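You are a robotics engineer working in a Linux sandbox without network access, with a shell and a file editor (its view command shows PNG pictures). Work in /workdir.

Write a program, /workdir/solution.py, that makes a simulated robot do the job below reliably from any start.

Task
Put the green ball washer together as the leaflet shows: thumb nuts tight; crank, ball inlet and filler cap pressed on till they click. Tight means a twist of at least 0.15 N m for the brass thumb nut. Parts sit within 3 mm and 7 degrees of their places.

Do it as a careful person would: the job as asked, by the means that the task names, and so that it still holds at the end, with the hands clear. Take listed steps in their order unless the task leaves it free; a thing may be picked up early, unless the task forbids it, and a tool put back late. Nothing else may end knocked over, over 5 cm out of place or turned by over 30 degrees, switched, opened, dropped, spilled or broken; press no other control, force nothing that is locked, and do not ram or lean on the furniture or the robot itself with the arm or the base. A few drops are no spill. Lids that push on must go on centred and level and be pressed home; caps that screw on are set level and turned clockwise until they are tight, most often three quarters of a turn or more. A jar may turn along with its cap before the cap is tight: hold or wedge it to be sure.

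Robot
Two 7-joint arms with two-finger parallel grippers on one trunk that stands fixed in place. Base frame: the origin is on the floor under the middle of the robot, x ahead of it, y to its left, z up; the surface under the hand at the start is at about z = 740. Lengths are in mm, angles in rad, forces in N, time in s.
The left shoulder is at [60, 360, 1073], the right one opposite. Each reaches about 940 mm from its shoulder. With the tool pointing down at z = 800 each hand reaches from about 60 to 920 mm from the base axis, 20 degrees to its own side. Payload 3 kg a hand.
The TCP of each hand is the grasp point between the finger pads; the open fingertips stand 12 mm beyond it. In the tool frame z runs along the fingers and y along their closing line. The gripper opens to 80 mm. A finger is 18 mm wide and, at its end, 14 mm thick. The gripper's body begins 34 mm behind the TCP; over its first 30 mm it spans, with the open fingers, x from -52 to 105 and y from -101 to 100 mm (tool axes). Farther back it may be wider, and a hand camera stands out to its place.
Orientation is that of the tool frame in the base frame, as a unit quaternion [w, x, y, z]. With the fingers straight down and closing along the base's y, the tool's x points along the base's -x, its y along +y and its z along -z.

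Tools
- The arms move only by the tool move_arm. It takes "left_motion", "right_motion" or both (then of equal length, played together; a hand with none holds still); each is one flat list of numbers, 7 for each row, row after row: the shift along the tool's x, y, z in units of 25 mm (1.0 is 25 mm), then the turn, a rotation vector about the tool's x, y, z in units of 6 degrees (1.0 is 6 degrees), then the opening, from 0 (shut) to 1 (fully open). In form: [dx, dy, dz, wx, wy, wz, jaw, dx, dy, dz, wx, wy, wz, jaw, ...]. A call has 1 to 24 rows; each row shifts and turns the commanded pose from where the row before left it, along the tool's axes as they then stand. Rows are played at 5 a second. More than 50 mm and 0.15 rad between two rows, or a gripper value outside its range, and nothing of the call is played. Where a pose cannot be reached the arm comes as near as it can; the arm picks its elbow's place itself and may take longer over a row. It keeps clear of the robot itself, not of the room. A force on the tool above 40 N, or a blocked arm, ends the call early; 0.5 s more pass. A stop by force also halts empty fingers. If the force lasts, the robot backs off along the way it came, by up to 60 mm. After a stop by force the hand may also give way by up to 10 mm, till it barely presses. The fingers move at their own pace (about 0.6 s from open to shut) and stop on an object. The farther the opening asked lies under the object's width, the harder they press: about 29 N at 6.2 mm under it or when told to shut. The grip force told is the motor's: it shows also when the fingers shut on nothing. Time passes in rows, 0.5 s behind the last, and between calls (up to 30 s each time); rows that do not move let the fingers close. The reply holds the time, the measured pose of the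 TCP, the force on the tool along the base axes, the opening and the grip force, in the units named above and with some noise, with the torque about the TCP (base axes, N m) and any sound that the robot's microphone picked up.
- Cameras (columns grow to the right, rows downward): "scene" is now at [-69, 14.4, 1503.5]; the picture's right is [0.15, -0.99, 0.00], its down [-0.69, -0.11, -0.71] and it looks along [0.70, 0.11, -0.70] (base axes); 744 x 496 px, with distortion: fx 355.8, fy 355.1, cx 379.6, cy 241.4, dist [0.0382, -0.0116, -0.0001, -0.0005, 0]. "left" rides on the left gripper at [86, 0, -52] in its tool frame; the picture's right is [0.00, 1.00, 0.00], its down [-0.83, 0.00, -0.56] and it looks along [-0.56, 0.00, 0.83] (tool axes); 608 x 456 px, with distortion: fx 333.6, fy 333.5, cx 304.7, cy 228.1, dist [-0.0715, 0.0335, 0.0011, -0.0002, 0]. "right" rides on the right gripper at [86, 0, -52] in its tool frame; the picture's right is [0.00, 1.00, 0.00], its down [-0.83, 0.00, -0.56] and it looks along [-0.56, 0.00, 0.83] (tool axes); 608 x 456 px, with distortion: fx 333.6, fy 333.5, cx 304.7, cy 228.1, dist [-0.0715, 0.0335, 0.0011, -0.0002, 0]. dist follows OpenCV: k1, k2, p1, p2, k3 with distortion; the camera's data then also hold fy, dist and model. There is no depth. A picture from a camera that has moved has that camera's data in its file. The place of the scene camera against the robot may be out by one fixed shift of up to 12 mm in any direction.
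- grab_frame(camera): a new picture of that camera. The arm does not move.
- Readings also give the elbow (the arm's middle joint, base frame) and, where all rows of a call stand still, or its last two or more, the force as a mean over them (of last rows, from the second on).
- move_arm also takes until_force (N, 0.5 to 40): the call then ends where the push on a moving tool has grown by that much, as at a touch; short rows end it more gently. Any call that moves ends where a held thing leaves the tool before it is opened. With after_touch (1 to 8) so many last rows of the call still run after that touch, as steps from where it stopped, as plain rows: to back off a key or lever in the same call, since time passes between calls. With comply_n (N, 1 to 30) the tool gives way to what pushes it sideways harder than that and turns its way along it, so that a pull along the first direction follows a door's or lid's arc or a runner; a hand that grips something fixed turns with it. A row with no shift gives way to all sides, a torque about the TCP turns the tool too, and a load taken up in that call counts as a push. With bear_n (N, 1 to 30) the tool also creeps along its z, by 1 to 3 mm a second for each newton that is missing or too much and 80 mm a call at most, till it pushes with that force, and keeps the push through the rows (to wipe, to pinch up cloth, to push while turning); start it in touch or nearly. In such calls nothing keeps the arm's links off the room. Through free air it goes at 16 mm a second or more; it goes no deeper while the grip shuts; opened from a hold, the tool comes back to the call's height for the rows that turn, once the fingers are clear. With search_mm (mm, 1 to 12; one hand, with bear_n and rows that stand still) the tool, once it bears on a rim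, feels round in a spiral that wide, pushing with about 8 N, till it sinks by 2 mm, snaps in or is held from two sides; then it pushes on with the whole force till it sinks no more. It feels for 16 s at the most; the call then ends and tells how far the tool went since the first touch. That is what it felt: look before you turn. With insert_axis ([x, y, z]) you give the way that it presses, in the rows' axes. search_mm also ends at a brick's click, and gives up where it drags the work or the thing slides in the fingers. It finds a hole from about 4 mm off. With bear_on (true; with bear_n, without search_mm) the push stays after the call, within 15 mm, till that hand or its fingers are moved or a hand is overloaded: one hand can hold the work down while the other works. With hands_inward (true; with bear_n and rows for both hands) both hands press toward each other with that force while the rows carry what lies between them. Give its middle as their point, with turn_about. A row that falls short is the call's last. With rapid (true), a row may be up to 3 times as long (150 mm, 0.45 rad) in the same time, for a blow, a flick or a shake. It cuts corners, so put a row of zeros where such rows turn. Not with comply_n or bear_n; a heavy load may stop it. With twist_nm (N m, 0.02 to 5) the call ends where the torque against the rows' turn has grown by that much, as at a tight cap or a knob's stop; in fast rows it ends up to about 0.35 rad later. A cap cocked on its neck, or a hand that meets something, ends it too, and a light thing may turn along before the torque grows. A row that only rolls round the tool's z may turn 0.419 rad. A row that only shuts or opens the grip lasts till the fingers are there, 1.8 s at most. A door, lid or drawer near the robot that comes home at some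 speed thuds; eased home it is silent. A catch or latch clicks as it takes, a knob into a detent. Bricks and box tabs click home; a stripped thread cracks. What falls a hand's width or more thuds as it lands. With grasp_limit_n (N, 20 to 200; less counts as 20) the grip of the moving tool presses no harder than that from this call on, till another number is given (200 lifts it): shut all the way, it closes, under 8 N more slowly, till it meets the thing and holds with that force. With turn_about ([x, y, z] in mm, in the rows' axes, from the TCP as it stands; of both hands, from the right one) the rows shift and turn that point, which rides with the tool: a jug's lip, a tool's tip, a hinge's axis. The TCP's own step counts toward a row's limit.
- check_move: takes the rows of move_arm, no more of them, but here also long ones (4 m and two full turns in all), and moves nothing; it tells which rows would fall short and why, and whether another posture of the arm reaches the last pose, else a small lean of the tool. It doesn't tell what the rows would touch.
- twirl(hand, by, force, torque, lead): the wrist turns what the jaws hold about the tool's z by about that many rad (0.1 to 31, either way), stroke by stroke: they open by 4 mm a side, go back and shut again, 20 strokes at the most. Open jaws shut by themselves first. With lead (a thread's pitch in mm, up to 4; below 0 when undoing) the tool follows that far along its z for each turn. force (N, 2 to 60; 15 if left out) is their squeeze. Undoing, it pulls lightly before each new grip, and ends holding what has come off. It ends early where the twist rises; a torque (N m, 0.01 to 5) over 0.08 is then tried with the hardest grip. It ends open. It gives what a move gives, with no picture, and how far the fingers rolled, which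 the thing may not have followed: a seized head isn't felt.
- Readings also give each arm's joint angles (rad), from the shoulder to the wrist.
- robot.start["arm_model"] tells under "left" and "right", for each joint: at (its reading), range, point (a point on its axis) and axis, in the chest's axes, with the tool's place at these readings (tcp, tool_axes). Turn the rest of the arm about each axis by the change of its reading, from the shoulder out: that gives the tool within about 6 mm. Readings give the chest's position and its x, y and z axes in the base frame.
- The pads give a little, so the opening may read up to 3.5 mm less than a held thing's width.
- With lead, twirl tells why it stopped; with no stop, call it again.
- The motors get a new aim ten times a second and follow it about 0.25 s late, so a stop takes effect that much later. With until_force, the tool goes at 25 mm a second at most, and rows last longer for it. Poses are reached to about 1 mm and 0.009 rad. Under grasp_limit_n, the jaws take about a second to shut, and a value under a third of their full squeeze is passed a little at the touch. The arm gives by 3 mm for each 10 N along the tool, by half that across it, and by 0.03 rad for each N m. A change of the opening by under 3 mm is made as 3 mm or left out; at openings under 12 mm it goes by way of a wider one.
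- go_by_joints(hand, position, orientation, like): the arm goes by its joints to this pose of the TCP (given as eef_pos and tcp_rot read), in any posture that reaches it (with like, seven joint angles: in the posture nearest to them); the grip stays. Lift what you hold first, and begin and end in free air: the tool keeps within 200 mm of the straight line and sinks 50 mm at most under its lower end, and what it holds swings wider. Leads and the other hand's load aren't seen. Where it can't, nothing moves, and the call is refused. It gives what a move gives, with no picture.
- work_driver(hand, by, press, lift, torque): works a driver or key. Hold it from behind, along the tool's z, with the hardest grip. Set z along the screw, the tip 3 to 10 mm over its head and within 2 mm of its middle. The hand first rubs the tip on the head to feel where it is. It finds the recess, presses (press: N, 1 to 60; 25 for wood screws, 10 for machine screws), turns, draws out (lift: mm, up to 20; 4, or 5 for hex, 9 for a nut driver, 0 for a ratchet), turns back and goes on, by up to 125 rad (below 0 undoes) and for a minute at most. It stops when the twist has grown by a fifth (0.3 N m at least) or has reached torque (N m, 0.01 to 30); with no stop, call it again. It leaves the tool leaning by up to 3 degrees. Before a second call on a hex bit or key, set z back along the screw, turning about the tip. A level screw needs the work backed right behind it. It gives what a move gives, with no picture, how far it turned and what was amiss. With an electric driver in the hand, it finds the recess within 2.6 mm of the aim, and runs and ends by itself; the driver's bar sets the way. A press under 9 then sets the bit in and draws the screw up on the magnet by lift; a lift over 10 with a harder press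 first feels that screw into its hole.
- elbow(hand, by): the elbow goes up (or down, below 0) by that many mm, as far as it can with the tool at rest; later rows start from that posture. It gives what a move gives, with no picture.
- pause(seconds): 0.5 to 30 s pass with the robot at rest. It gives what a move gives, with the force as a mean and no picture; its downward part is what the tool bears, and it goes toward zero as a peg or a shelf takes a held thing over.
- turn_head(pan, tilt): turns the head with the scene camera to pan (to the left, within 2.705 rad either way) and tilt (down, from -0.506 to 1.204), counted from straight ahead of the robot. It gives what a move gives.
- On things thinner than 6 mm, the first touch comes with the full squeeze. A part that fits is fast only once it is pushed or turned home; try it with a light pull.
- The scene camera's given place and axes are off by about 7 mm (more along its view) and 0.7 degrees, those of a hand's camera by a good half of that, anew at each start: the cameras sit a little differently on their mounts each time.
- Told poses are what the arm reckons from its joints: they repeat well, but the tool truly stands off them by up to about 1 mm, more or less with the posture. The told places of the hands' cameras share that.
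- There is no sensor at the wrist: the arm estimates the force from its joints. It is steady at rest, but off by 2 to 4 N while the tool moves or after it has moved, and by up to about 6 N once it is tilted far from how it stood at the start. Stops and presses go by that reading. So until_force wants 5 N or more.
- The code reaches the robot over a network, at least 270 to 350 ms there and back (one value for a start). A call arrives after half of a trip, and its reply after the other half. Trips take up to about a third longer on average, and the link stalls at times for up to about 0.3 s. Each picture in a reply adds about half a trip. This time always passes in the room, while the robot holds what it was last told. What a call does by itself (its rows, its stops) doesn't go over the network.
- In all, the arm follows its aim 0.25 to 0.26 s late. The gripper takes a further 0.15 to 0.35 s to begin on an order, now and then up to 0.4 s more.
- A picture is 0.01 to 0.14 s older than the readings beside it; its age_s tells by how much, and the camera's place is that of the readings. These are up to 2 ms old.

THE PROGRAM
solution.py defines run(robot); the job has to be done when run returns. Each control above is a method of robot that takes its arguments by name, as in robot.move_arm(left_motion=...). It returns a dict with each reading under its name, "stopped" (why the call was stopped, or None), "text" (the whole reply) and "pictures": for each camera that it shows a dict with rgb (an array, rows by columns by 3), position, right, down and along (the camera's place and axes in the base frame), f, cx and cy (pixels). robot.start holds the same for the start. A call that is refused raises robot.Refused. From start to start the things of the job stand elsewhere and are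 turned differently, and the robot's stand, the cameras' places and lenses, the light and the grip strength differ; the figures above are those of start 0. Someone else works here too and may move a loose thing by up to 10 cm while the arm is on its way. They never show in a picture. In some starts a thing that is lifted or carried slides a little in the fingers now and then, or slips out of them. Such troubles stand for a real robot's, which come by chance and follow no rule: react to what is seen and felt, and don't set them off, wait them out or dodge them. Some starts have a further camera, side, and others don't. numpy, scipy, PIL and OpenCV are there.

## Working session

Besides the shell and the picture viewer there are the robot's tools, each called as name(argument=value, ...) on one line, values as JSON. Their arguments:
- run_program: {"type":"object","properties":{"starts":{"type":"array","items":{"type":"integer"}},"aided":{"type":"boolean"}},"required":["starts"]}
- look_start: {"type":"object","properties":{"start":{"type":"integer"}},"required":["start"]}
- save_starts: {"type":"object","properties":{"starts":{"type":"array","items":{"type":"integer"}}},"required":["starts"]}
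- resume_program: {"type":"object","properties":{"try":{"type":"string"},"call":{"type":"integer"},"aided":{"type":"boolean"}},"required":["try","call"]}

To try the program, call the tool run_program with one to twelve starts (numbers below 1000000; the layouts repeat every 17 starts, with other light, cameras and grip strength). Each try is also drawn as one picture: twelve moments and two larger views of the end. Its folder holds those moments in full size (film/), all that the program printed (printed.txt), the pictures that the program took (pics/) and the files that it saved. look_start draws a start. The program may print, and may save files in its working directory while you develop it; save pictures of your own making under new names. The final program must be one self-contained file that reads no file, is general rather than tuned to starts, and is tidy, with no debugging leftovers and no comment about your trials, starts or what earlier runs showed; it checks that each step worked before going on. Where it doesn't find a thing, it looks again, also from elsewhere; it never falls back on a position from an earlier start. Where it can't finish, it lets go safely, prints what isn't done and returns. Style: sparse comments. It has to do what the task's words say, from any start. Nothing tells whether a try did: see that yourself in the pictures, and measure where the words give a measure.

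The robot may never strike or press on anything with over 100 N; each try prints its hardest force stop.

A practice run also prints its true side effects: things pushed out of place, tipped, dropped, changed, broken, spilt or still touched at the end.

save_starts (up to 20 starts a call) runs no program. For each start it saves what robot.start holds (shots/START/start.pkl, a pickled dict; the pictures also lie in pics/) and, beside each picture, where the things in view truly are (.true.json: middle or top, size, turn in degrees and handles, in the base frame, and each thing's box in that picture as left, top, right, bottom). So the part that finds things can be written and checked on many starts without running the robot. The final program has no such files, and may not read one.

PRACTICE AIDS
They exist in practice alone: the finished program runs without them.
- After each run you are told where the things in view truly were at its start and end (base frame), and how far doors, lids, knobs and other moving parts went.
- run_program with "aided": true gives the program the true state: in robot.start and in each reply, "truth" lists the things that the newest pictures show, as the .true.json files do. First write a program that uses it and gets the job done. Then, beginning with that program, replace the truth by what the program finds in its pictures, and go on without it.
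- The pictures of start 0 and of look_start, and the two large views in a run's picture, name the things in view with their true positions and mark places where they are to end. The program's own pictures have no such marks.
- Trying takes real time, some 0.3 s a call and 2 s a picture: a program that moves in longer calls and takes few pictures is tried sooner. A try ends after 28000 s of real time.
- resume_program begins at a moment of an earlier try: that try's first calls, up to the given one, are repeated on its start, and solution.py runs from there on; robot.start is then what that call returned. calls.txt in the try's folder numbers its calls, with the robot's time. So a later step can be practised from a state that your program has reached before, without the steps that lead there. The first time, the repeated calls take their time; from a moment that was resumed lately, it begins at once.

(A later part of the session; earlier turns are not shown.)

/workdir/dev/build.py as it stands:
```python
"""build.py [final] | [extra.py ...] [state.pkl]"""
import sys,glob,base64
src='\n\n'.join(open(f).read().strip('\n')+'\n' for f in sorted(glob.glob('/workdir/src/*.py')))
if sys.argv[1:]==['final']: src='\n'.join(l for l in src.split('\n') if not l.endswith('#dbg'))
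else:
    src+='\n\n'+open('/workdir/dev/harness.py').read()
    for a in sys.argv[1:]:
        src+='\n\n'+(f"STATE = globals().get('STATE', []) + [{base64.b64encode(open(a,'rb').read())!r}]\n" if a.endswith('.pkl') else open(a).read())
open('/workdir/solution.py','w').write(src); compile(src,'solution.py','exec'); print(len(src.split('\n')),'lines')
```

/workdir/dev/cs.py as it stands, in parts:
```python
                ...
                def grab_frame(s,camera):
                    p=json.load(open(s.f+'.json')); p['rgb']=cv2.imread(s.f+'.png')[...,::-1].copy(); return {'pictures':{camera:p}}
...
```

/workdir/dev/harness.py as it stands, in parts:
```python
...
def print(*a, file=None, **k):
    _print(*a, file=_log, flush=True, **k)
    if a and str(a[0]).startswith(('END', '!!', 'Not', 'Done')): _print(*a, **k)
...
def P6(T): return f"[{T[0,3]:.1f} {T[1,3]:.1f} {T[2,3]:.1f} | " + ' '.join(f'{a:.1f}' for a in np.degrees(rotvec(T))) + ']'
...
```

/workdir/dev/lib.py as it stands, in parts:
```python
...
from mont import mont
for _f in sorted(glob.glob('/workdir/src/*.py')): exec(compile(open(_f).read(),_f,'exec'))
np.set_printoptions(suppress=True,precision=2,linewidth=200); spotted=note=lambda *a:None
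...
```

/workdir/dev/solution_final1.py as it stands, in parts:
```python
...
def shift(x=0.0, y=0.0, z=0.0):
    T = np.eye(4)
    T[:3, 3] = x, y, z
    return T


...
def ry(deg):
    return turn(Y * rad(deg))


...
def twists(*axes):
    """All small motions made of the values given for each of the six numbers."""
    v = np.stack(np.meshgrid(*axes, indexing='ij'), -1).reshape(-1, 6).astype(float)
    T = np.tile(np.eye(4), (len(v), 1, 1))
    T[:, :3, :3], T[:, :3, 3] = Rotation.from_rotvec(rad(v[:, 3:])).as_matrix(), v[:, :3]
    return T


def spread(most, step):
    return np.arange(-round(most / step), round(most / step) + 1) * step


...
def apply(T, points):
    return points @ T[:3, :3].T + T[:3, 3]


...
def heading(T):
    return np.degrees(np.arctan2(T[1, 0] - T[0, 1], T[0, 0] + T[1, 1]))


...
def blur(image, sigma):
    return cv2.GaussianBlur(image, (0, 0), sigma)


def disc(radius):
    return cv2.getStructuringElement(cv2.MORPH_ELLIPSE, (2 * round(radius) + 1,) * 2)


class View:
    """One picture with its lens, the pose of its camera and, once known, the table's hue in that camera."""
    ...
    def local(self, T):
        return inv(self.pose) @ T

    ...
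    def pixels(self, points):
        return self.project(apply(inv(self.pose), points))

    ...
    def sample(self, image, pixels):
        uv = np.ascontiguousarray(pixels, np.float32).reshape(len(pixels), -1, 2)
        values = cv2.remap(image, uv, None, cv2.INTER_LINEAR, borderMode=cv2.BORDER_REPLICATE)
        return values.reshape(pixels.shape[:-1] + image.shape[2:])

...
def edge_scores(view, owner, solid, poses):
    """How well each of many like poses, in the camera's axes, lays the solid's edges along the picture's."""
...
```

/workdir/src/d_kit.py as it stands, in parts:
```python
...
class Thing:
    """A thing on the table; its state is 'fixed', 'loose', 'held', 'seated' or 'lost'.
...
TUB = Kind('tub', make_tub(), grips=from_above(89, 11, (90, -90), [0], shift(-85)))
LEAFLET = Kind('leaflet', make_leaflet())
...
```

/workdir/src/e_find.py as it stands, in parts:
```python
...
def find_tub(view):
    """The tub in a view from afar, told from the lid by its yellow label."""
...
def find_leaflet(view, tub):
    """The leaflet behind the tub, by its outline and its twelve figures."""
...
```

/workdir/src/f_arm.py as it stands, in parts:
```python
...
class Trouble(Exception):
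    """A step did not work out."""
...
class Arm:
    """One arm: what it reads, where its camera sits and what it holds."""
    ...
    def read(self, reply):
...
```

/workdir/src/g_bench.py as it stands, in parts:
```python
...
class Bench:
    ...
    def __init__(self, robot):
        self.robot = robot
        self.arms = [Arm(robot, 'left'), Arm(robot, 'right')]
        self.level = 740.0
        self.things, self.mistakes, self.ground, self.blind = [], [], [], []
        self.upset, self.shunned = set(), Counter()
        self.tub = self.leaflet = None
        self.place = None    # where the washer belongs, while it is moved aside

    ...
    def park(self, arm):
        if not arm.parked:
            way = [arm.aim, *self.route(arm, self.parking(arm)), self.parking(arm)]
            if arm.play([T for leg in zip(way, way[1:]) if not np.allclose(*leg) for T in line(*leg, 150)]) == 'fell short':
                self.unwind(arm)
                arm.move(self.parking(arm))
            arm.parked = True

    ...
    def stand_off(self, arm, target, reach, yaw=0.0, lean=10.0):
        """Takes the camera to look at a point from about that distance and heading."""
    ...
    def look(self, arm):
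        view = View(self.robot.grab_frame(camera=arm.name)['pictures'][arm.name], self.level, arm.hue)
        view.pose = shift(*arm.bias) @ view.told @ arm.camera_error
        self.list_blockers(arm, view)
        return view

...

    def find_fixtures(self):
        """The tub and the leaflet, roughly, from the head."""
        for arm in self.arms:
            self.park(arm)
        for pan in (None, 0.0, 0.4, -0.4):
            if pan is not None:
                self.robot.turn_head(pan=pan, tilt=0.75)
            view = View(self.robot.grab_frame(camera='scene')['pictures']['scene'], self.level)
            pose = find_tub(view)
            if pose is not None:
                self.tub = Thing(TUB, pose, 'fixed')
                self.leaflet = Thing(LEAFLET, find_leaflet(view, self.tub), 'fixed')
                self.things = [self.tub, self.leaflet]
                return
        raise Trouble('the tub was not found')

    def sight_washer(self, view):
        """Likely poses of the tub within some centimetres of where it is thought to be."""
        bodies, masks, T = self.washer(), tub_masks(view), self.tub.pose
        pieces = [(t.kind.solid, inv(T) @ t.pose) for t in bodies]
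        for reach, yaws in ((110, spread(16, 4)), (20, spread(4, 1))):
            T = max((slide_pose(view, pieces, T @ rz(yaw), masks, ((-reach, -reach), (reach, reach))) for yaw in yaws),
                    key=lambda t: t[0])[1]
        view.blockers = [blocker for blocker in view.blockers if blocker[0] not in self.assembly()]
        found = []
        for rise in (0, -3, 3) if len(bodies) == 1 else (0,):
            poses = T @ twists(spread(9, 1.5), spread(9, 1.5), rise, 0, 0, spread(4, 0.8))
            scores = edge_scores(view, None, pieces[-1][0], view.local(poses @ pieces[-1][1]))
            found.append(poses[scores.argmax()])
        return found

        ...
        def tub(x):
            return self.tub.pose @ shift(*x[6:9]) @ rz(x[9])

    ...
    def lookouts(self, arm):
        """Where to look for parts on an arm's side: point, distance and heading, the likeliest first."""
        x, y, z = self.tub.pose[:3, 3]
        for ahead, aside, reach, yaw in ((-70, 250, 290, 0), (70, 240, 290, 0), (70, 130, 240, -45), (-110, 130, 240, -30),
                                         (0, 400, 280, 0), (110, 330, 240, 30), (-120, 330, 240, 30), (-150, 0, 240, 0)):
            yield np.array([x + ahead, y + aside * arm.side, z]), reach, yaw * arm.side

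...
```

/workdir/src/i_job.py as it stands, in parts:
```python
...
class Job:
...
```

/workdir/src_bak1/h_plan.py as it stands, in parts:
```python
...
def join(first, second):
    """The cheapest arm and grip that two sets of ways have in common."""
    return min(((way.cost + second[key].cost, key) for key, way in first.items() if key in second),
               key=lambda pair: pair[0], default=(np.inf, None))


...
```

View /workdir/v/a.png

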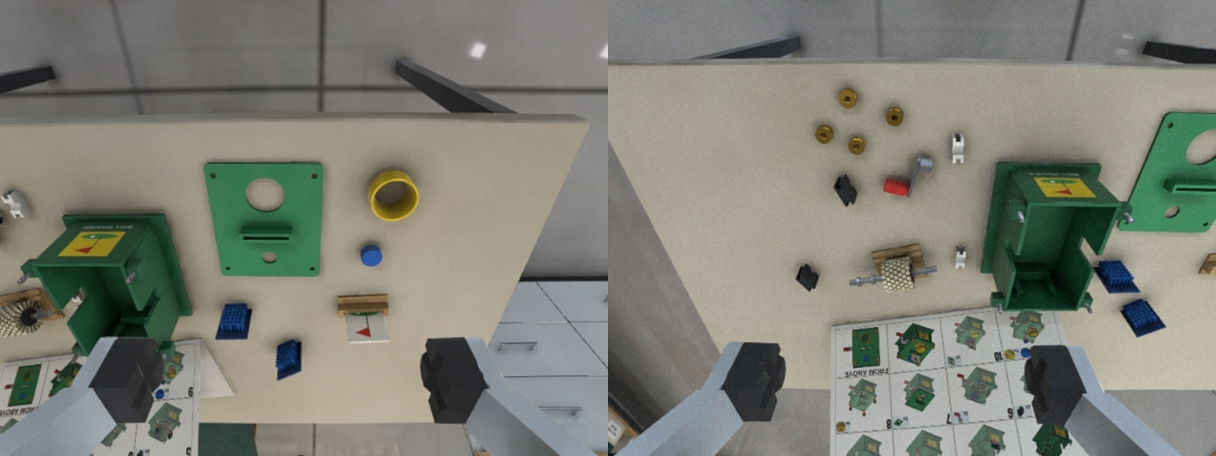

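```bash
cd /workdir && cp -r src src_bak14 && grep -n "robot\.[a-z_]*(" src/*.py && python3 - <<'E'
p='src/g_bench.py'; s=open(p).read()
old=s[s.index("    def find_fixtures(self):"):s.index("    def sight_washer(self, view):")]
new='''    def overview(self, arm):
        """A view of the whole table from high up by a hand's camera, or with no arm by the scene camera if that is near."""
        middle = np.array([880, 100, self.level + 50])
        if arm:
            return self.look(arm) if self.stand_off(arm, middle + 100 * arm.side * Y, 700, 0, -20) else None
        view = View(self.robot.grab_frame(camera='scene')['pictures']['scene'], self.level)
        return view if np.linalg.norm(view.pose[:3, 3] - middle) < 1400 else None

    def find_fixtures(self):
        """The tub and the leaflet, roughly. Each new try goes on with the next camera."""
        for arm in self.arms:
            self.park(arm)
        self.things = []
        for _ in self.lookouts:
            self.lookouts = self.lookouts[1:] + self.lookouts[:1]
            view = self.overview(self.lookouts[-1])
            pose = view and find_tub(view)
            if pose is not None:
                self.tub = Thing(TUB, pose, 'fixed')
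                self.leaflet = Thing(LEAFLET, find_leaflet(view, self.tub), 'fixed')
                self.things = [self.tub, self.leaflet]
                return
        raise Trouble('the tub was not found')

'''
s=s.replace(old,new)
s=s.replace("""        self.arms = [Arm(robot, 'left'), Arm(robot, 'right')]
""","""        self.arms = [Arm(robot, 'left'), Arm(robot, 'right')]
        self.lookouts = [None, *self.arms]
""")
open(p,'w').write(s)
E
cat > dev/x_over.py <<'E'
def main(spy):
    j = Job(spy); b = j.bench
    for arm in b.arms: b.park(arm)
    for arm in (None, *b.arms):
        b.things = []
        view = b.overview(arm); pose = view and find_tub(view)
        name = arm.name if arm else 'scene'
        if pose is None: print('!! ', name, 'no view' if view is None else 'no tub'); continue
        print('!! ', name, 'cam', view.pose[:3, 3].round(), 'tub', P6(pose), 'leaflet', P6(find_leaflet(view, Thing(TUB, pose, 'fixed'))))
E
python3 dev/build.py dev/x_over.py; grep -H "^CAL" runs/047_start{195,196,197,198,199,200,201}/log.txt | sed 's/CAL.*tub/tub/' | awk 'NR%2==0'
```

```text
src/f_arm.py:138:                stopped = self.read(self.robot.move_arm(**{self.name + '_motion': rows}, **how))['stopped']
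src/f_arm.py:176:            self.read(self.robot.elbow(hand=self.name, by=200))
src/f_arm.py:183:            self.read(self.robot.go_by_joints(hand=self.name, position=goal[:3, 3].tolist(), orientation=[w, x, y, z],
src/g_bench.py:136:        view = View(self.robot.grab_frame(camera=arm.name)['pictures'][arm.name], self.level, arm.hue)
src/g_bench.py:154:                self.robot.turn_head(pan=pan, tilt=0.75)
src/g_bench.py:155:            view = View(self.robot.grab_frame(camera='scene')['pictures']['scene'], self.level)
2595 lines
runs/047_start195/log.txt:tub [719.7 48.4 740.6 | 0.0 0.0 -0.1] leaflet [879.2 -51.6 740.6 | 0.0 0.0 -0.5]
runs/047_start196/log.txt:tub [720.6 149.5 740.7 | 0.0 0.0 -0.0] leaflet [938.7 251.6 740.7 | 0.0 0.0 -3.5]
runs/047_start197/log.txt:tub [719.9 49.9 740.1 | 0.0 0.0 -0.1] leaflet [940.0 -71.5 740.1 | 0.0 0.0 -3.0]
runs/047_start198/log.txt:tub [720.0 49.8 740.8 | 0.0 0.0 0.0] leaflet [916.0 -9.3 740.8 | 0.0 0.0 6.0]
runs/047_start199/log.txt:tub [720.6 150.2 739.9 | 0.0 0.0 0.1] leaflet [950.3 148.8 739.9 | 0.0 0.0 2.5]
runs/047_start200/log.txt:tub [720.1 49.8 740.4 | 0.0 0.0 -0.0] leaflet [921.4 103.9 740.4 | 0.0 0.0 1.0]
runs/047_start201/log.txt:tub [719.3 149.9 740.7 | 0.0 0.0 0.2] leaflet [937.6 208.6 740.7 | 0.0 0.0 15.0]
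```

run_program(starts=[221,195,196,197,198,199,200,201])

```text
start 221: the program ran to its end; ended at 22 s after 8 calls; force stops 0; side effects: none; picture: runs/049_start221/film.png
truly, at the start (base frame, mm): blue brush pad middle [805.0, 196.0, 770.0], turned -88.0 degrees; white lower bearing middle [603.0, -77.0, 748.0], turned -86.0 degrees; black upper bearing middle [662.0, -227.0, 756.0], turned -66.0 degrees; blue brush pad middle [902.0, 277.0, 770.0], turned -55.0 degrees; white lower bearing middle [785.0, -58.0, 748.0], turned -89.0 degrees; black upper bearing middle [825.0, -309.0, 756.0], turned -58.0 degrees; cream brush roller middle [805.0, -166.0, 772.0], turned 13.0 degrees; green washer lid middle [643.0, 258.0, 752.0], turned -91.0 degrees; white flag sign middle [799.0, 402.0, 780.0], turned -87.0 degrees; red-handled crank middle [642.0, -143.0, 750.0], turned -14.0 degrees; brass thumb nut middle [541.0, -214.0, 746.0], turned -89.0 degrees; brass thumb nut middle [586.0, -249.0, 746.0], turned -84.0 degrees; brass thumb nut middle [563.0, -158.0, 746.0], turned -107.0 degrees; brass thumb nut middle [601.0, -208.0, 746.0], turned -95.0 degrees; yellow ball inlet middle [590.0, 419.0, 755.0], turned -69.0 degrees; blue filler cap middle [688.0, 403.0, 750.0], turned -56.0 degrees
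truly, at the end (base frame, mm): blue brush pad middle [805.0, 196.0, 770.0], turned -88.0 degrees; white lower bearing middle [603.0, -77.0, 748.0], turned -86.0 degrees; black upper bearing middle [662.0, -227.0, 756.0], turned -66.0 degrees; blue brush pad middle [902.0, 277.0, 770.0], turned -55.0 degrees; white lower bearing middle [785.0, -58.0, 748.0], turned -89.0 degrees; black upper bearing middle [825.0, -309.0, 756.0], turned -58.0 degrees; cream brush roller middle [805.0, -166.0, 772.0], turned 13.0 degrees; green washer lid middle [643.0, 258.0, 752.0], turned -91.0 degrees; white flag sign middle [799.0, 402.0, 780.0], turned -87.0 degrees; red-handled crank middle [642.0, -143.0, 750.0], turned -14.0 degrees; brass thumb nut middle [541.0, -214.0, 746.0], turned -89.0 degrees; brass thumb nut middle [586.0, -249.0, 746.0], turned -84.0 degrees; brass thumb nut middle [563.0, -158.0, 746.0], turned -107.0 degrees; brass thumb nut middle [601.0, -208.0, 746.0], turned -95.0 degrees; yellow ball inlet middle [590.0, 419.0, 755.0], turned -69.0 degrees; blue filler cap middle [688.0, 403.0, 750.0], turned -56.0 degrees
!!  scene no view
!!  left cam [ 312.  200. 1200.] tub [727.8 44.7 740.0 | 0.0 0.0 0.0] leaflet [935.8 -80.3 740.0 | 0.0 0.0 10.0]
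!!  right cam [ 312.    1. 1200.] tub [727.5 48.8 740.0 | 0.0 0.0 0.0] leaflet [919.5 -96.2 740.0 | 0.0 0.0 16.0]
TROUBLES [] {}
END calls 8 robot time 21 real 23 cpu 6

start 195: the program ran to its end; ended at 25 s after 8 calls; force stops 0; side effects: none; picture: runs/049_start195/film.png
truly, at the start (base frame, mm): blue brush pad middle [823.0, 194.0, 770.0], turned -88.0 degrees; white lower bearing middle [656.0, -65.0, 748.0], turned -60.0 degrees; black upper bearing middle [659.0, -242.0, 756.0], turned -85.0 degrees; blue brush pad middle [862.0, 250.0, 770.0], turned -86.0 degrees; white lower bearing middle [715.0, -166.0, 748.0], turned -103.0 degrees; black upper bearing middle [819.0, -300.0, 756.0], turned -112.0 degrees; cream brush roller middle [804.0, -168.0, 772.0], turned 13.0 degrees; green washer lid middle [662.0, 224.0, 752.0], turned -81.0 degrees; white flag sign middle [806.0, 405.0, 780.0], turned -89.0 degrees; red-handled crank middle [624.0, -140.0, 750.0], turned -15.0 degrees; brass thumb nut middle [562.0, -202.0, 746.0], turned -80.0 degrees; brass thumb nut middle [636.0, -308.0, 746.0], turned -112.0 degrees; brass thumb nut middle [549.0, -145.0, 746.0], turned -65.0 degrees; brass thumb nut middle [580.0, -281.0, 746.0], turned -119.0 degrees; yellow ball inlet middle [568.0, 401.0, 755.0], turned -112.0 degrees; blue filler cap middle [656.0, 367.0, 750.0], turned -83.0 degrees
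truly, at the end (base frame, mm): blue brush pad middle [823.0, 194.0, 770.0], turned -88.0 degrees; white lower bearing middle [656.0, -65.0, 748.0], turned -60.0 degrees; black upper bearing middle [659.0, -242.0, 756.0], turned -85.0 degrees; blue brush pad middle [862.0, 250.0, 770.0], turned -86.0 degrees; white lower bearing middle [715.0, -166.0, 748.0], turned -103.0 degrees; black upper bearing middle [819.0, -300.0, 756.0], turned -112.0 degrees; cream brush roller middle [804.0, -168.0, 772.0], turned 13.0 degrees; green washer lid middle [662.0, 224.0, 752.0], turned -81.0 degrees; white flag sign middle [806.0, 405.0, 780.0], turned -89.0 degrees; red-handled crank middle [624.0, -140.0, 750.0], turned -15.0 degrees; brass thumb nut middle [562.0, -202.0, 746.0], turned -80.0 degrees; brass thumb nut middle [636.0, -308.0, 746.0], turned -112.0 degrees; brass thumb nut middle [549.0, -145.0, 746.0], turned -65.0 degrees; brass thumb nut middle [580.0, -281.0, 746.0], turned -119.0 degrees; yellow ball inlet middle [568.0, 401.0, 755.0], turned -112.0 degrees; blue filler cap middle [656.0, 367.0, 750.0], turned -83.0 degrees
!!  scene cam [ -70.    2. 1500.] tub [707.1 49.6 740.0 | 0.0 0.0 0.0] leaflet [859.1 -50.4 740.0 | 0.0 0.0 0.0]
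!!  left cam [ 312.  201. 1200.] tub [714.2 53.1 740.0 | 0.0 0.0 0.0] leaflet [866.2 -56.9 740.0 | 0.0 0.0 6.0]
!!  right cam [ 312.    1. 1199.] tub [728.8 38.9 740.0 | 0.0 0.0 0.0] leaflet [880.8 -66.1 740.0 | 0.0 0.0 4.0]
TROUBLES [] {}
END calls 8 robot time 24 real 32 cpu 9

start 196: the program ran to its end; ended at 25 s after 8 calls; force stops 0; side effects: none; picture: runs/049_start196/film.png
truly, at the start (base frame, mm): blue brush pad middle [775.0, 277.0, 770.0], turned -115.0 degrees; white lower bearing middle [757.0, 32.0, 748.0], turned -125.0 degrees; black upper bearing middle [726.0, -139.0, 756.0], turned -76.0 degrees; blue brush pad middle [806.0, 361.0, 770.0], turned -91.0 degrees; white lower bearing middle [743.0, -32.0, 748.0], turned -123.0 degrees; black upper bearing middle [592.0, -172.0, 756.0], turned -58.0 degrees; cream brush roller middle [859.0, -30.0, 772.0], turned -7.0 degrees; green washer lid middle [625.0, 342.0, 752.0], turned -94.0 degrees; white flag sign middle [827.0, 498.0, 780.0], turned -86.0 degrees; red-handled crank middle [622.0, 1.0, 750.0], turned -4.0 degrees; brass thumb nut middle [567.0, -88.0, 746.0], turned -91.0 degrees; brass thumb nut middle [632.0, -218.0, 746.0], turned -57.0 degrees; brass thumb nut middle [669.0, -89.0, 746.0], turned -88.0 degrees; brass thumb nut middle [592.0, -126.0, 746.0], turned -87.0 degrees; yellow ball inlet middle [629.0, 489.0, 755.0], turned -100.0 degrees; blue filler cap middle [730.0, 455.0, 750.0], turned -82.0 degrees
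truly, at the end (base frame, mm): blue brush pad middle [775.0, 277.0, 770.0], turned -115.0 degrees; white lower bearing middle [757.0, 32.0, 748.0], turned -125.0 degrees; black upper bearing middle [726.0, -139.0, 756.0], turned -76.0 degrees; blue brush pad middle [806.0, 361.0, 770.0], turned -91.0 degrees; white lower bearing middle [743.0, -32.0, 748.0], turned -123.0 degrees; black upper bearing middle [592.0, -172.0, 756.0], turned -58.0 degrees; cream brush roller middle [859.0, -30.0, 772.0], turned -7.0 degrees; green washer lid middle [625.0, 342.0, 752.0], turned -94.0 degrees; white flag sign middle [827.0, 498.0, 780.0], turned -86.0 degrees; red-handled crank middle [622.0, 1.0, 750.0], turned -4.0 degrees; brass thumb nut middle [567.0, -88.0, 746.0], turned -91.0 degrees; brass thumb nut middle [632.0, -218.0, 746.0], turned -57.0 degrees; brass thumb nut middle [669.0, -89.0, 746.0], turned -88.0 degrees; brass thumb nut middle [592.0, -126.0, 746.0], turned -87.0 degrees; yellow ball inlet middle [629.0, 489.0, 755.0], turned -100.0 degrees; blue filler cap middle [730.0, 455.0, 750.0], turned -82.0 degrees
!!  scene cam [ -72.   21. 1501.] tub [714.1 153.8 740.0 | 0.0 0.0 0.0] leaflet [938.1 253.8 740.0 | 0.0 0.0 -2.0]
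!!  left cam [ 311.  201. 1199.] tub [719.1 145.3 740.0 | 0.0 0.0 0.0] leaflet [939.1 250.3 740.0 | 0.0 0.0 -4.0]
!!  right cam [ 311.    0. 1199.] tub [713.5 141.8 740.0 | 0.0 0.0 0.0] leaflet [949.5 241.8 740.0 | 0.0 0.0 -2.0]
TROUBLES [] {}
END calls 8 robot time 24 real 37 cpu 10

start 197: the program ran to its end; ended at 25 s after 8 calls; force stops 0; side effects: none; picture: runs/049_start197/film.png
truly, at the start (base frame, mm): blue brush pad middle [869.0, 178.0, 770.0], turned -109.0 degrees; white lower bearing middle [713.0, -72.0, 748.0], turned -99.0 degrees; black upper bearing middle [717.0, -235.0, 756.0], turned -98.0 degrees; blue brush pad middle [797.0, 330.0, 770.0], turned -70.0 degrees; white lower bearing middle [722.0, -184.0, 748.0], turned -118.0 degrees; black upper bearing middle [805.0, -315.0, 756.0], turned -92.0 degrees; cream brush roller middle [823.0, -200.0, 772.0], turned -35.0 degrees; green washer lid middle [624.0, 246.0, 752.0], turned -89.0 degrees; white flag sign middle [801.0, 419.0, 780.0], turned -65.0 degrees; red-handled crank middle [635.0, -118.0, 750.0], turned -13.0 degrees; brass thumb nut middle [533.0, -165.0, 746.0], turned -80.0 degrees; brass thumb nut middle [601.0, -292.0, 746.0], turned -76.0 degrees; brass thumb nut middle [667.0, -224.0, 746.0], turned -68.0 degrees; brass thumb nut middle [581.0, -226.0, 746.0], turned -72.0 degrees; yellow ball inlet middle [629.0, 391.0, 755.0], turned -69.0 degrees; blue filler cap middle [711.0, 358.0, 750.0], turned -79.0 degrees
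truly, at the end (base frame, mm): blue brush pad middle [869.0, 178.0, 770.0], turned -109.0 degrees; white lower bearing middle [713.0, -72.0, 748.0], turned -99.0 degrees; black upper bearing middle [717.0, -235.0, 756.0], turned -98.0 degrees; blue brush pad middle [797.0, 330.0, 770.0], turned -70.0 degrees; white lower bearing middle [722.0, -184.0, 748.0], turned -118.0 degrees; black upper bearing middle [805.0, -315.0, 756.0], turned -92.0 degrees; cream brush roller middle [823.0, -200.0, 772.0], turned -35.0 degrees; green washer lid middle [624.0, 246.0, 752.0], turned -89.0 degrees; white flag sign middle [801.0, 419.0, 780.0], turned -65.0 degrees; red-handled crank middle [635.0, -118.0, 750.0], turned -13.0 degrees; brass thumb nut middle [533.0, -165.0, 746.0], turned -80.0 degrees; brass thumb nut middle [601.0, -292.0, 746.0], turned -76.0 degrees; brass thumb nut middle [667.0, -224.0, 746.0], turned -68.0 degrees; brass thumb nut middle [581.0, -226.0, 746.0], turned -72.0 degrees; yellow ball inlet middle [629.0, 391.0, 755.0], turned -69.0 degrees; blue filler cap middle [711.0, 358.0, 750.0], turned -79.0 degrees
!!  scene cam [ -69.    4. 1502.] tub [717.1 57.5 740.0 | 0.0 0.0 0.0] leaflet [933.1 -57.5 740.0 | 0.0 0.0 -4.0]
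!!  left cam [ 312.  199. 1199.] tub [712.5 43.8 740.0 | 0.0 0.0 0.0] leaflet [928.5 -76.2 740.0 | 0.0 0.0 -2.0]
!!  right cam [ 312.   -0. 1199.] tub [715.0 54.4 740.0 | 0.0 0.0 0.0] leaflet [931.0 -70.6 740.0 | 0.0 0.0 -2.0]
TROUBLES [] {}
END calls 8 robot time 24 real 32 cpu 9

start 198: the program ran to its end; ended at 25 s after 8 calls; force stops 0; side effects: none; picture: runs/049_start198/film.png
truly, at the start (base frame, mm): blue brush pad middle [824.0, 177.0, 770.0], turned -86.0 degrees; white lower bearing middle [824.0, -56.0, 748.0], turned -93.0 degrees; black upper bearing middle [660.0, -244.0, 756.0], turned -84.0 degrees; blue brush pad middle [874.0, 286.0, 770.0], turned -56.0 degrees; white lower bearing middle [644.0, -170.0, 748.0], turned -111.0 degrees; black upper bearing middle [778.0, -286.0, 756.0], turned -108.0 degrees; cream brush roller middle [815.0, -178.0, 772.0], turned -14.0 degrees; green washer lid middle [687.0, 215.0, 752.0], turned -88.0 degrees; white flag sign middle [825.0, 410.0, 780.0], turned -120.0 degrees; red-handled crank middle [638.0, -102.0, 750.0], turned -30.0 degrees; brass thumb nut middle [538.0, -83.0, 746.0], turned -89.0 degrees; brass thumb nut middle [595.0, -204.0, 746.0], turned -55.0 degrees; brass thumb nut middle [535.0, -148.0, 746.0], turned -86.0 degrees; brass thumb nut middle [636.0, -286.0, 746.0], turned -63.0 degrees; yellow ball inlet middle [573.0, 400.0, 755.0], turned -105.0 degrees; blue filler cap middle [648.0, 406.0, 750.0], turned -100.0 degrees
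truly, at the end (base frame, mm): blue brush pad middle [824.0, 177.0, 770.0], turned -86.0 degrees; white lower bearing middle [824.0, -56.0, 748.0], turned -93.0 degrees; black upper bearing middle [660.0, -244.0, 756.0], turned -84.0 degrees; blue brush pad middle [874.0, 286.0, 770.0], turned -56.0 degrees; white lower bearing middle [644.0, -170.0, 748.0], turned -111.0 degrees; black upper bearing middle [778.0, -286.0, 756.0], turned -108.0 degrees; cream brush roller middle [815.0, -178.0, 772.0], turned -14.0 degrees; green washer lid middle [687.0, 215.0, 752.0], turned -88.0 degrees; white flag sign middle [825.0, 410.0, 780.0], turned -120.0 degrees; red-handled crank middle [638.0, -102.0, 750.0], turned -30.0 degrees; brass thumb nut middle [538.0, -83.0, 746.0], turned -89.0 degrees; brass thumb nut middle [595.0, -204.0, 746.0], turned -55.0 degrees; brass thumb nut middle [535.0, -148.0, 746.0], turned -86.0 degrees; brass thumb nut middle [636.0, -286.0, 746.0], turned -63.0 degrees; yellow ball inlet middle [573.0, 400.0, 755.0], turned -105.0 degrees; blue filler cap middle [648.0, 406.0, 750.0], turned -100.0 degrees
!!  scene cam [ -68.   11. 1504.] tub [739.6 57.5 740.0 | 0.0 0.0 0.0] leaflet [935.6 12.5 740.0 | 0.0 0.0 6.0]
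!!  left cam [ 312.  199. 1198.] tub [714.7 50.2 740.0 | 0.0 0.0 0.0] leaflet [898.7 -4.8 740.0 | 0.0 0.0 12.0]
!!  right cam [ 312.    1. 1199.] tub [720.5 53.0 740.0 | 0.0 0.0 0.0] leaflet [944.5 3.0 740.0 | 0.0 0.0 6.0]
TROUBLES [] {}
END calls 8 robot time 24 real 34 cpu 10

start 199: the program ran to its end; ended at 25 s after 8 calls; force stops 0; side effects: none; picture: runs/049_start199/film.png
truly, at the start (base frame, mm): blue brush pad middle [888.0, 253.0, 770.0], turned -80.0 degrees; white lower bearing middle [857.0, 32.0, 748.0], turned -115.0 degrees; black upper bearing middle [715.0, -134.0, 756.0], turned -70.0 degrees; blue brush pad middle [829.0, 382.0, 770.0], turned -118.0 degrees; white lower bearing middle [760.0, 20.0, 748.0], turned -72.0 degrees; black upper bearing middle [684.0, -182.0, 756.0], turned -87.0 degrees; cream brush roller middle [822.0, -113.0, 772.0], turned -25.0 degrees; green washer lid middle [681.0, 335.0, 752.0], turned -91.0 degrees; white flag sign middle [799.0, 516.0, 780.0], turned -111.0 degrees; red-handled crank middle [598.0, -11.0, 750.0], turned -31.0 degrees; brass thumb nut middle [587.0, -116.0, 746.0], turned -70.0 degrees; brass thumb nut middle [664.0, -235.0, 746.0], turned -112.0 degrees; brass thumb nut middle [650.0, -110.0, 746.0], turned -97.0 degrees; brass thumb nut middle [609.0, -177.0, 746.0], turned -110.0 degrees; yellow ball inlet middle [588.0, 467.0, 755.0], turned -94.0 degrees; blue filler cap middle [662.0, 449.0, 750.0], turned -109.0 degrees
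truly, at the end (base frame, mm): blue brush pad middle [888.0, 253.0, 770.0], turned -80.0 degrees; white lower bearing middle [857.0, 32.0, 748.0], turned -115.0 degrees; black upper bearing middle [715.0, -134.0, 756.0], turned -70.0 degrees; blue brush pad middle [829.0, 382.0, 770.0], turned -118.0 degrees; white lower bearing middle [760.0, 20.0, 748.0], turned -72.0 degrees; black upper bearing middle [684.0, -182.0, 756.0], turned -87.0 degrees; cream brush roller middle [822.0, -113.0, 772.0], turned -25.0 degrees; green washer lid middle [681.0, 335.0, 752.0], turned -91.0 degrees; white flag sign middle [799.0, 516.0, 780.0], turned -111.0 degrees; red-handled crank middle [598.0, -11.0, 750.0], turned -31.0 degrees; brass thumb nut middle [587.0, -116.0, 746.0], turned -70.0 degrees; brass thumb nut middle [664.0, -235.0, 746.0], turned -112.0 degrees; brass thumb nut middle [650.0, -110.0, 746.0], turned -97.0 degrees; brass thumb nut middle [609.0, -177.0, 746.0], turned -110.0 degrees; yellow ball inlet middle [588.0, 467.0, 755.0], turned -94.0 degrees; blue filler cap middle [662.0, 449.0, 750.0], turned -109.0 degrees
!!  scene cam [ -69.   20. 1505.] tub [710.2 145.7 740.0 | 0.0 0.0 0.0] leaflet [946.2 140.7 740.0 | 0.0 0.0 4.0]
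!!  left cam [ 311.  200. 1197.] tub [726.6 153.1 740.0 | 0.0 0.0 0.0] leaflet [958.6 153.1 740.0 | 0.0 0.0 4.0]
!!  right cam [ 311.   -0. 1198.] tub [726.4 153.0 740.0 | 0.0 0.0 0.0] leaflet [954.4 148.0 740.0 | 0.0 0.0 4.0]
TROUBLES [] {}
END calls 8 robot time 25 real 38 cpu 9

start 200: the program ran to its end; ended at 25 s after 8 calls; force stops 0; side effects: none; picture: runs/049_start200/film.png
truly, at the start (base frame, mm): blue brush pad middle [882.0, 211.0, 770.0], turned -99.0 degrees; white lower bearing middle [704.0, -115.0, 748.0], turned -87.0 degrees; black upper bearing middle [709.0, -207.0, 756.0], turned -114.0 degrees; blue brush pad middle [792.0, 210.0, 770.0], turned -117.0 degrees; white lower bearing middle [713.0, -146.0, 748.0], turned -91.0 degrees; black upper bearing middle [696.0, -336.0, 756.0], turned -64.0 degrees; cream brush roller middle [823.0, -164.0, 772.0], turned 20.0 degrees; green washer lid middle [660.0, 219.0, 752.0], turned -85.0 degrees; white flag sign middle [795.0, 432.0, 780.0], turned -94.0 degrees; red-handled crank middle [629.0, -111.0, 750.0], turned 3.0 degrees; brass thumb nut middle [528.0, -158.0, 746.0], turned -87.0 degrees; brass thumb nut middle [568.0, -287.0, 746.0], turned -119.0 degrees; brass thumb nut middle [579.0, -191.0, 746.0], turned -77.0 degrees; brass thumb nut middle [639.0, -274.0, 746.0], turned -90.0 degrees; yellow ball inlet middle [721.0, 446.0, 755.0], turned -87.0 degrees; blue filler cap middle [809.0, 326.0, 750.0], turned -116.0 degrees
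truly, at the end (base frame, mm): blue brush pad middle [882.0, 211.0, 770.0], turned -99.0 degrees; white lower bearing middle [704.0, -115.0, 748.0], turned -87.0 degrees; black upper bearing middle [709.0, -207.0, 756.0], turned -114.0 degrees; blue brush pad middle [792.0, 210.0, 770.0], turned -117.0 degrees; white lower bearing middle [713.0, -146.0, 748.0], turned -91.0 degrees; black upper bearing middle [696.0, -336.0, 756.0], turned -64.0 degrees; cream brush roller middle [823.0, -164.0, 772.0], turned 20.0 degrees; green washer lid middle [660.0, 219.0, 752.0], turned -85.0 degrees; white flag sign middle [795.0, 432.0, 780.0], turned -94.0 degrees; red-handled crank middle [629.0, -111.0, 750.0], turned 3.0 degrees; brass thumb nut middle [528.0, -158.0, 746.0], turned -87.0 degrees; brass thumb nut middle [568.0, -287.0, 746.0], turned -119.0 degrees; brass thumb nut middle [579.0, -191.0, 746.0], turned -77.0 degrees; brass thumb nut middle [639.0, -274.0, 746.0], turned -90.0 degrees; yellow ball inlet middle [721.0, 446.0, 755.0], turned -87.0 degrees; blue filler cap middle [809.0, 326.0, 750.0], turned -116.0 degrees
!!  scene cam [ -69.    6. 1503.] tub [715.3 44.3 740.0 | 0.0 0.0 0.0] leaflet [915.3 94.3 740.0 | 0.0 0.0 2.0]
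!!  left cam [ 312.  200. 1198.] tub [718.2 54.3 740.0 | 0.0 0.0 0.0] leaflet [890.2 104.3 740.0 | 0.0 0.0 0.0]
!!  right cam [ 312.   -1. 1199.] tub [712.8 52.0 740.0 | 0.0 0.0 0.0] leaflet [936.8 97.0 740.0 | 0.0 0.0 0.0]
TROUBLES [] {}
END calls 8 robot time 24 real 32 cpu 9

start 201: the program ran to its end; ended at 25 s after 8 calls; force stops 0; side effects: none; picture: runs/049_start201/film.png
truly, at the start (base frame, mm): blue brush pad middle [839.0, 268.0, 770.0], turned -106.0 degrees; white lower bearing middle [805.0, 45.0, 748.0], turned -58.0 degrees; black upper bearing middle [657.0, -136.0, 756.0], turned -115.0 degrees; blue brush pad middle [844.0, 435.0, 770.0], turned -107.0 degrees; white lower bearing middle [720.0, -83.0, 748.0], turned -102.0 degrees; black upper bearing middle [712.0, -158.0, 756.0], turned -89.0 degrees; cream brush roller middle [789.0, -107.0, 772.0], turned -4.0 degrees; green washer lid middle [698.0, 336.0, 752.0], turned -93.0 degrees; white flag sign middle [766.0, 505.0, 780.0], turned -105.0 degrees; red-handled crank middle [586.0, -46.0, 750.0], turned 1.0 degrees; brass thumb nut middle [657.0, -7.0, 746.0], turned -85.0 degrees; brass thumb nut middle [580.0, -118.0, 746.0], turned -69.0 degrees; brass thumb nut middle [662.0, -54.0, 746.0], turned -69.0 degrees; brass thumb nut middle [564.0, -182.0, 746.0], turned -61.0 degrees; yellow ball inlet middle [627.0, 514.0, 755.0], turned -71.0 degrees; blue filler cap middle [703.0, 455.0, 750.0], turned -89.0 degrees
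truly, at the end (base frame, mm): blue brush pad middle [839.0, 268.0, 770.0], turned -106.0 degrees; white lower bearing middle [805.0, 45.0, 748.0], turned -58.0 degrees; black upper bearing middle [657.0, -136.0, 756.0], turned -115.0 degrees; blue brush pad middle [844.0, 435.0, 770.0], turned -107.0 degrees; white lower bearing middle [720.0, -83.0, 748.0], turned -102.0 degrees; black upper bearing middle [712.0, -158.0, 756.0], turned -89.0 degrees; cream brush roller middle [789.0, -107.0, 772.0], turned -4.0 degrees; green washer lid middle [698.0, 336.0, 752.0], turned -93.0 degrees; white flag sign middle [766.0, 505.0, 780.0], turned -105.0 degrees; red-handled crank middle [586.0, -46.0, 750.0], turned 1.0 degrees; brass thumb nut middle [657.0, -7.0, 746.0], turned -85.0 degrees; brass thumb nut middle [580.0, -118.0, 746.0], turned -69.0 degrees; brass thumb nut middle [662.0, -54.0, 746.0], turned -69.0 degrees; brass thumb nut middle [564.0, -182.0, 746.0], turned -61.0 degrees; yellow ball inlet middle [627.0, 514.0, 755.0], turned -71.0 degrees; blue filler cap middle [703.0, 455.0, 750.0], turned -89.0 degrees
!!  scene cam [ -70.   22. 1504.] tub [716.2 181.3 740.0 | 0.0 0.0 4.0] leaflet [932.6 241.5 740.0 | 0.0 0.0 16.0]
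!!  left cam [ 312.  199. 1199.] tub [722.4 148.0 740.0 | 0.0 0.0 0.0] leaflet [934.4 203.0 740.0 | 0.0 0.0 18.0]
!!  right cam [ 312.   -1. 1199.] tub [720.6 152.4 740.0 | 0.0 0.0 0.0] leaflet [960.6 212.4 740.0 | 0.0 0.0 14.0]
TROUBLES [] {}
END calls 8 robot time 24 real 33 cpu 9
```

```bash
cd /workdir && ls runs/049_start195/pics; sed -n 120,135p src/b_models.py; sed -n 222,245p src/g_bench.py; cat > /tmp/lf.py <<'E'
import glob,json,re,sys,numpy as np
from PIL import Image
exec('\n\n'.join(open(f).read() for f in sorted(glob.glob('/workdir/src/*.py'))))
TR={195:(879.2,-51.6,-.5,719.7,48.4),196:(938.7,251.6,-3.5,720.6,149.5),197:(940,-71.5,-3,719.9,49.9),198:(916,-9.3,6,720,49.8),199:(950.3,148.8,2.5,720.6,150.2),200:(921.4,103.9,1,720.1,49.8),201:(937.6,208.6,15,719.3,149.9)}
def load(f):
    d=json.load(open(f[:-4]+'.json')); d['rgb']=np.array(Image.open(f).convert('RGB')); return View(d)
def fl(view, tub, mm, w):
    light = np.log(view.tone[..., 0] + 8)
    scale = view.focal[0] / np.linalg.norm(apply(tub.pose, np.array([250., 0, 120])) - view.pose[:3, 3])
    ink = np.minimum(blur(cv2.morphologyEx(light, cv2.MORPH_CLOSE, disc(mm[0]*scale if mm else 9)) - light, mm[1]*scale if mm else 1.5), 0.5)
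    figures, gaps = (apply(ry(25), np.array([(0, y, z) for y in columns for z in (43, 129, 216)]))
                     for columns in ((-147, -48, 50, 149), (-198, -97, 1, 99, 198)))
    found = []
    for yaw in spread(20, 2):
        poses = tub.pose @ shift(200) @ twists(spread(90, 4), spread(300, 5), 0, 0, 0, yaw)
        dark, blank = (view.sample(ink, view.pixels(points @ poses[0, :3, :3].T + poses[:, None, :3, 3])).mean(1)
                       for points in (figures, gaps))
        score = edge_scores(view, None, LEAFLET.solid, view.local(poses)) + w * (dark - blank)
        found.append((score.max(), poses[score.argmax()]))
    return max(found, key=lambda f: f[0])[1]
def one(a):
    s,f=a; v=load(f); T=find_tub(v); tub=Thing(TUB,T,'fixed'); out=''
    for mm,w in ((None,2),((33,5.5),2),((33,5.5),1),((33,9),2),((33,9),1)):
        L=fl(v,tub,mm,w); t=TR[s]
        out+=f" | {L[0,3]-T[0,3]-t[0]+t[3]:5.0f} {L[1,3]-T[1,3]-t[1]+t[4]:4.0f} {heading(L)-t[2]:4.0f}"
    return f"{s} {f.split('_')[-1][:-4]:6}"+out
from multiprocessing import Pool
jobs=[(s,f) for s in TR for f in sorted(glob.glob(f'/workdir/runs/049_start{s}/pics/*.png')) if '/000_' not in f]
with Pool(4) as p: print('\n'.join(p.map(one,jobs)))
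E
python3 /tmp/lf.py; python3 -c "
from PIL import Image;import glob
a=[Image.open(f).convert('RGB') for s in (200,221) for f in sorted(glob.glob(f'runs/049_start{s}/pics/*.png')) if '/000_' not in f and 'scene' not in f]
m=Image.new('RGB',(1216,912))
for i,x in enumerate(a): m.paste(x,(608*(i%2),456*(i//2)))
m.save('v/a.png')"
```

```text
000_left.json
000_left.png
000_right.json
000_right.png
000_scene.json
000_scene.png
004_scene.json
004_scene.png
007_left.json
007_left.png
011_right.json
011_right.png
    return s.finish()


def make_leaflet():
    s = Solid(8.0)
    s.box(0, 4, -210, 210, 0, 302, PALE, T=ry(25), edges=False)
    s.mark([(-210, 0), (210, 0), (210, 302), (-210, 302)], 0, ry(25) @ ALONG_X, side=-1)
    return s.finish()


def make_finger():
    """What a finger may hide, with y counted from its pad's face."""
    s = Solid(8.0)
    s.box(-10.8, 10.8, -0.5, 15, -6.3, 10.3, BLACK, edges=False)
    s.prism([(7, -5), (16, -5), (30, -22), (30, -36), (8, -36)], -11.5, 11.5, BLACK, ALONG_X, edges=False)
    return s.finish()
        if len(views) < 3:
            raise Trouble('the tub was not seen well')
        self.find_fingers(arm, views)
        self.fit_camera(arm, views, tubs, tools)
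        for view in views:
            view.pose = view.told @ arm.camera_error
            self.list_blockers(arm, view)
        poses = self.leaflet.pose @ twists(spread(27, 1.5), spread(16, 2), 0, 0, 0, spread(5, 0.5))
        self.leaflet.pose = poses[sum(edge_scores(view, self.leaflet, LEAFLET.solid, view.local(poses)) for view in views).argmax()]

    def fit_camera(self, arm, views, tubs, tools):
        """Fits the camera's mount and the tub's place together, given the tub in the camera's axes and the tool for each view."""
        # The camera's told place is off the tool's by a fixed shift in the room, besides its mount.
        apart = np.concatenate([(tool - view.told)[:3, 3] for tool, view in zip(tools, views)] + [np.zeros(3)])
        terms = [np.c_[np.eye(3), tool[:3, :3]] for tool in tools] + [np.eye(3, 6) * (0.2, 0.2, 1, 0, 0, 0)]
        arm.bias = np.linalg.lstsq(np.concatenate(terms), apart, rcond=None)[0][:3]
        for view in views:
            view.told, view.blockers = shift(*arm.bias) @ view.told, view.blockers[:2]
        told = np.mean([inv(tool) @ view.told for tool, view in zip(tools, views)], 0)
        told = pose_of(told[:3, 3], told[:3, :3])
        corners, pads = np.array(list(np.ndindex(2, 2, 2))) * (180, 110, 100) - (90, 55, 0), np.array([45 * Y, -45 * Y])
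        slack = np.array([4, 4, 6, 0.5, 0.5, 0.5, 30, 30, 2, 10])

        def tub(x):
195 scene  |    -8    0    0 |    -8    0    0 |    -8    0    0 |    -8    0    0 |    -8    0    0
195 left   |    -8  -10    7 |    -8  -10    7 |    -8  -10    7 |    12   -5    2 |    -8  -10    7
195 right  |    -8   -5    4 |    -8   -5    4 |    -8   -5    4 |    -8   -5    4 |    -8   -5    4
196 scene  |     6   -2    2 |     6   -2    2 |     6   -2    2 |     6   -2    2 |     6   -2    2
196 left   |     6   -2    2 |     2    3   -0 |     2    3   -0 |     2    3   -0 |     2    3   -0
196 right  |    10   -2   -0 |     2   -2   -0 |     2   -2   -0 |     2   -2   -0 |     2   -2   -0
197 scene  |    -4    6   -1 |    -4    6   -1 |    -4    6   -1 |    -4    6   -1 |    -4    6   -1
197 left   |    -4   -4    3 |    -4    1    1 |    -4    1    1 |    -4    1    1 |    -4    1    1
197 right  |    -4   -4    1 |    -4   -4   -1 |    -4   -4   -1 |    -4   -4   -1 |    -4   -4   -1
198 scene  |     0   14    0 |     0   14    0 |     0   14    0 |     0   14    0 |     0   14    0
198 left   |   -12    4    6 |   -36   29    2 |   -12    4    6 |     8    9    2 |     8    9    2
198 right  |    24    4    2 |   -24   19    0 |   -28   14    2 |    24   19   -2 |   -28   14    2
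199 scene  |     6   -4    2 |     6   -4    2 |     6    1   -0 |     6   -4    2 |     6    1   -0
199 left   |     2    1    2 |     2    1    2 |     2    1    2 |     2    1    2 |     2    1    2
199 right  |     2   -4    2 |     2   -4    2 |     2   -4    2 |     2   -4    2 |     2   -4    2
200 scene  |    -1   -4    1 |    -1   -4    1 |    -1   -4    1 |    -1   -4    1 |    -1   -4    1
200 left   |     3  -19    9 |    15    1   -3 |    15   -4    1 |    15   -4    1 |    15   -4    1
200 right  |    23   -9   -1 |   -13    1   -5 |   -13    1   -5 |    -9   -4   -3 |    -9   -4   -3
201 scene  |    -2    2    1 |    -2    2    1 |    -2    2    1 |    -2    2    1 |    -2    2    1
201 left   |    -6   -4    3 |    -2   -4    3 |    -2   -4    3 |    -2   -4    3 |    -2   -4    3
201 right  |    22    1   -1 |    22    1    1 |    10   11   -5 |    10    6   -3 |    10   11   -5
```

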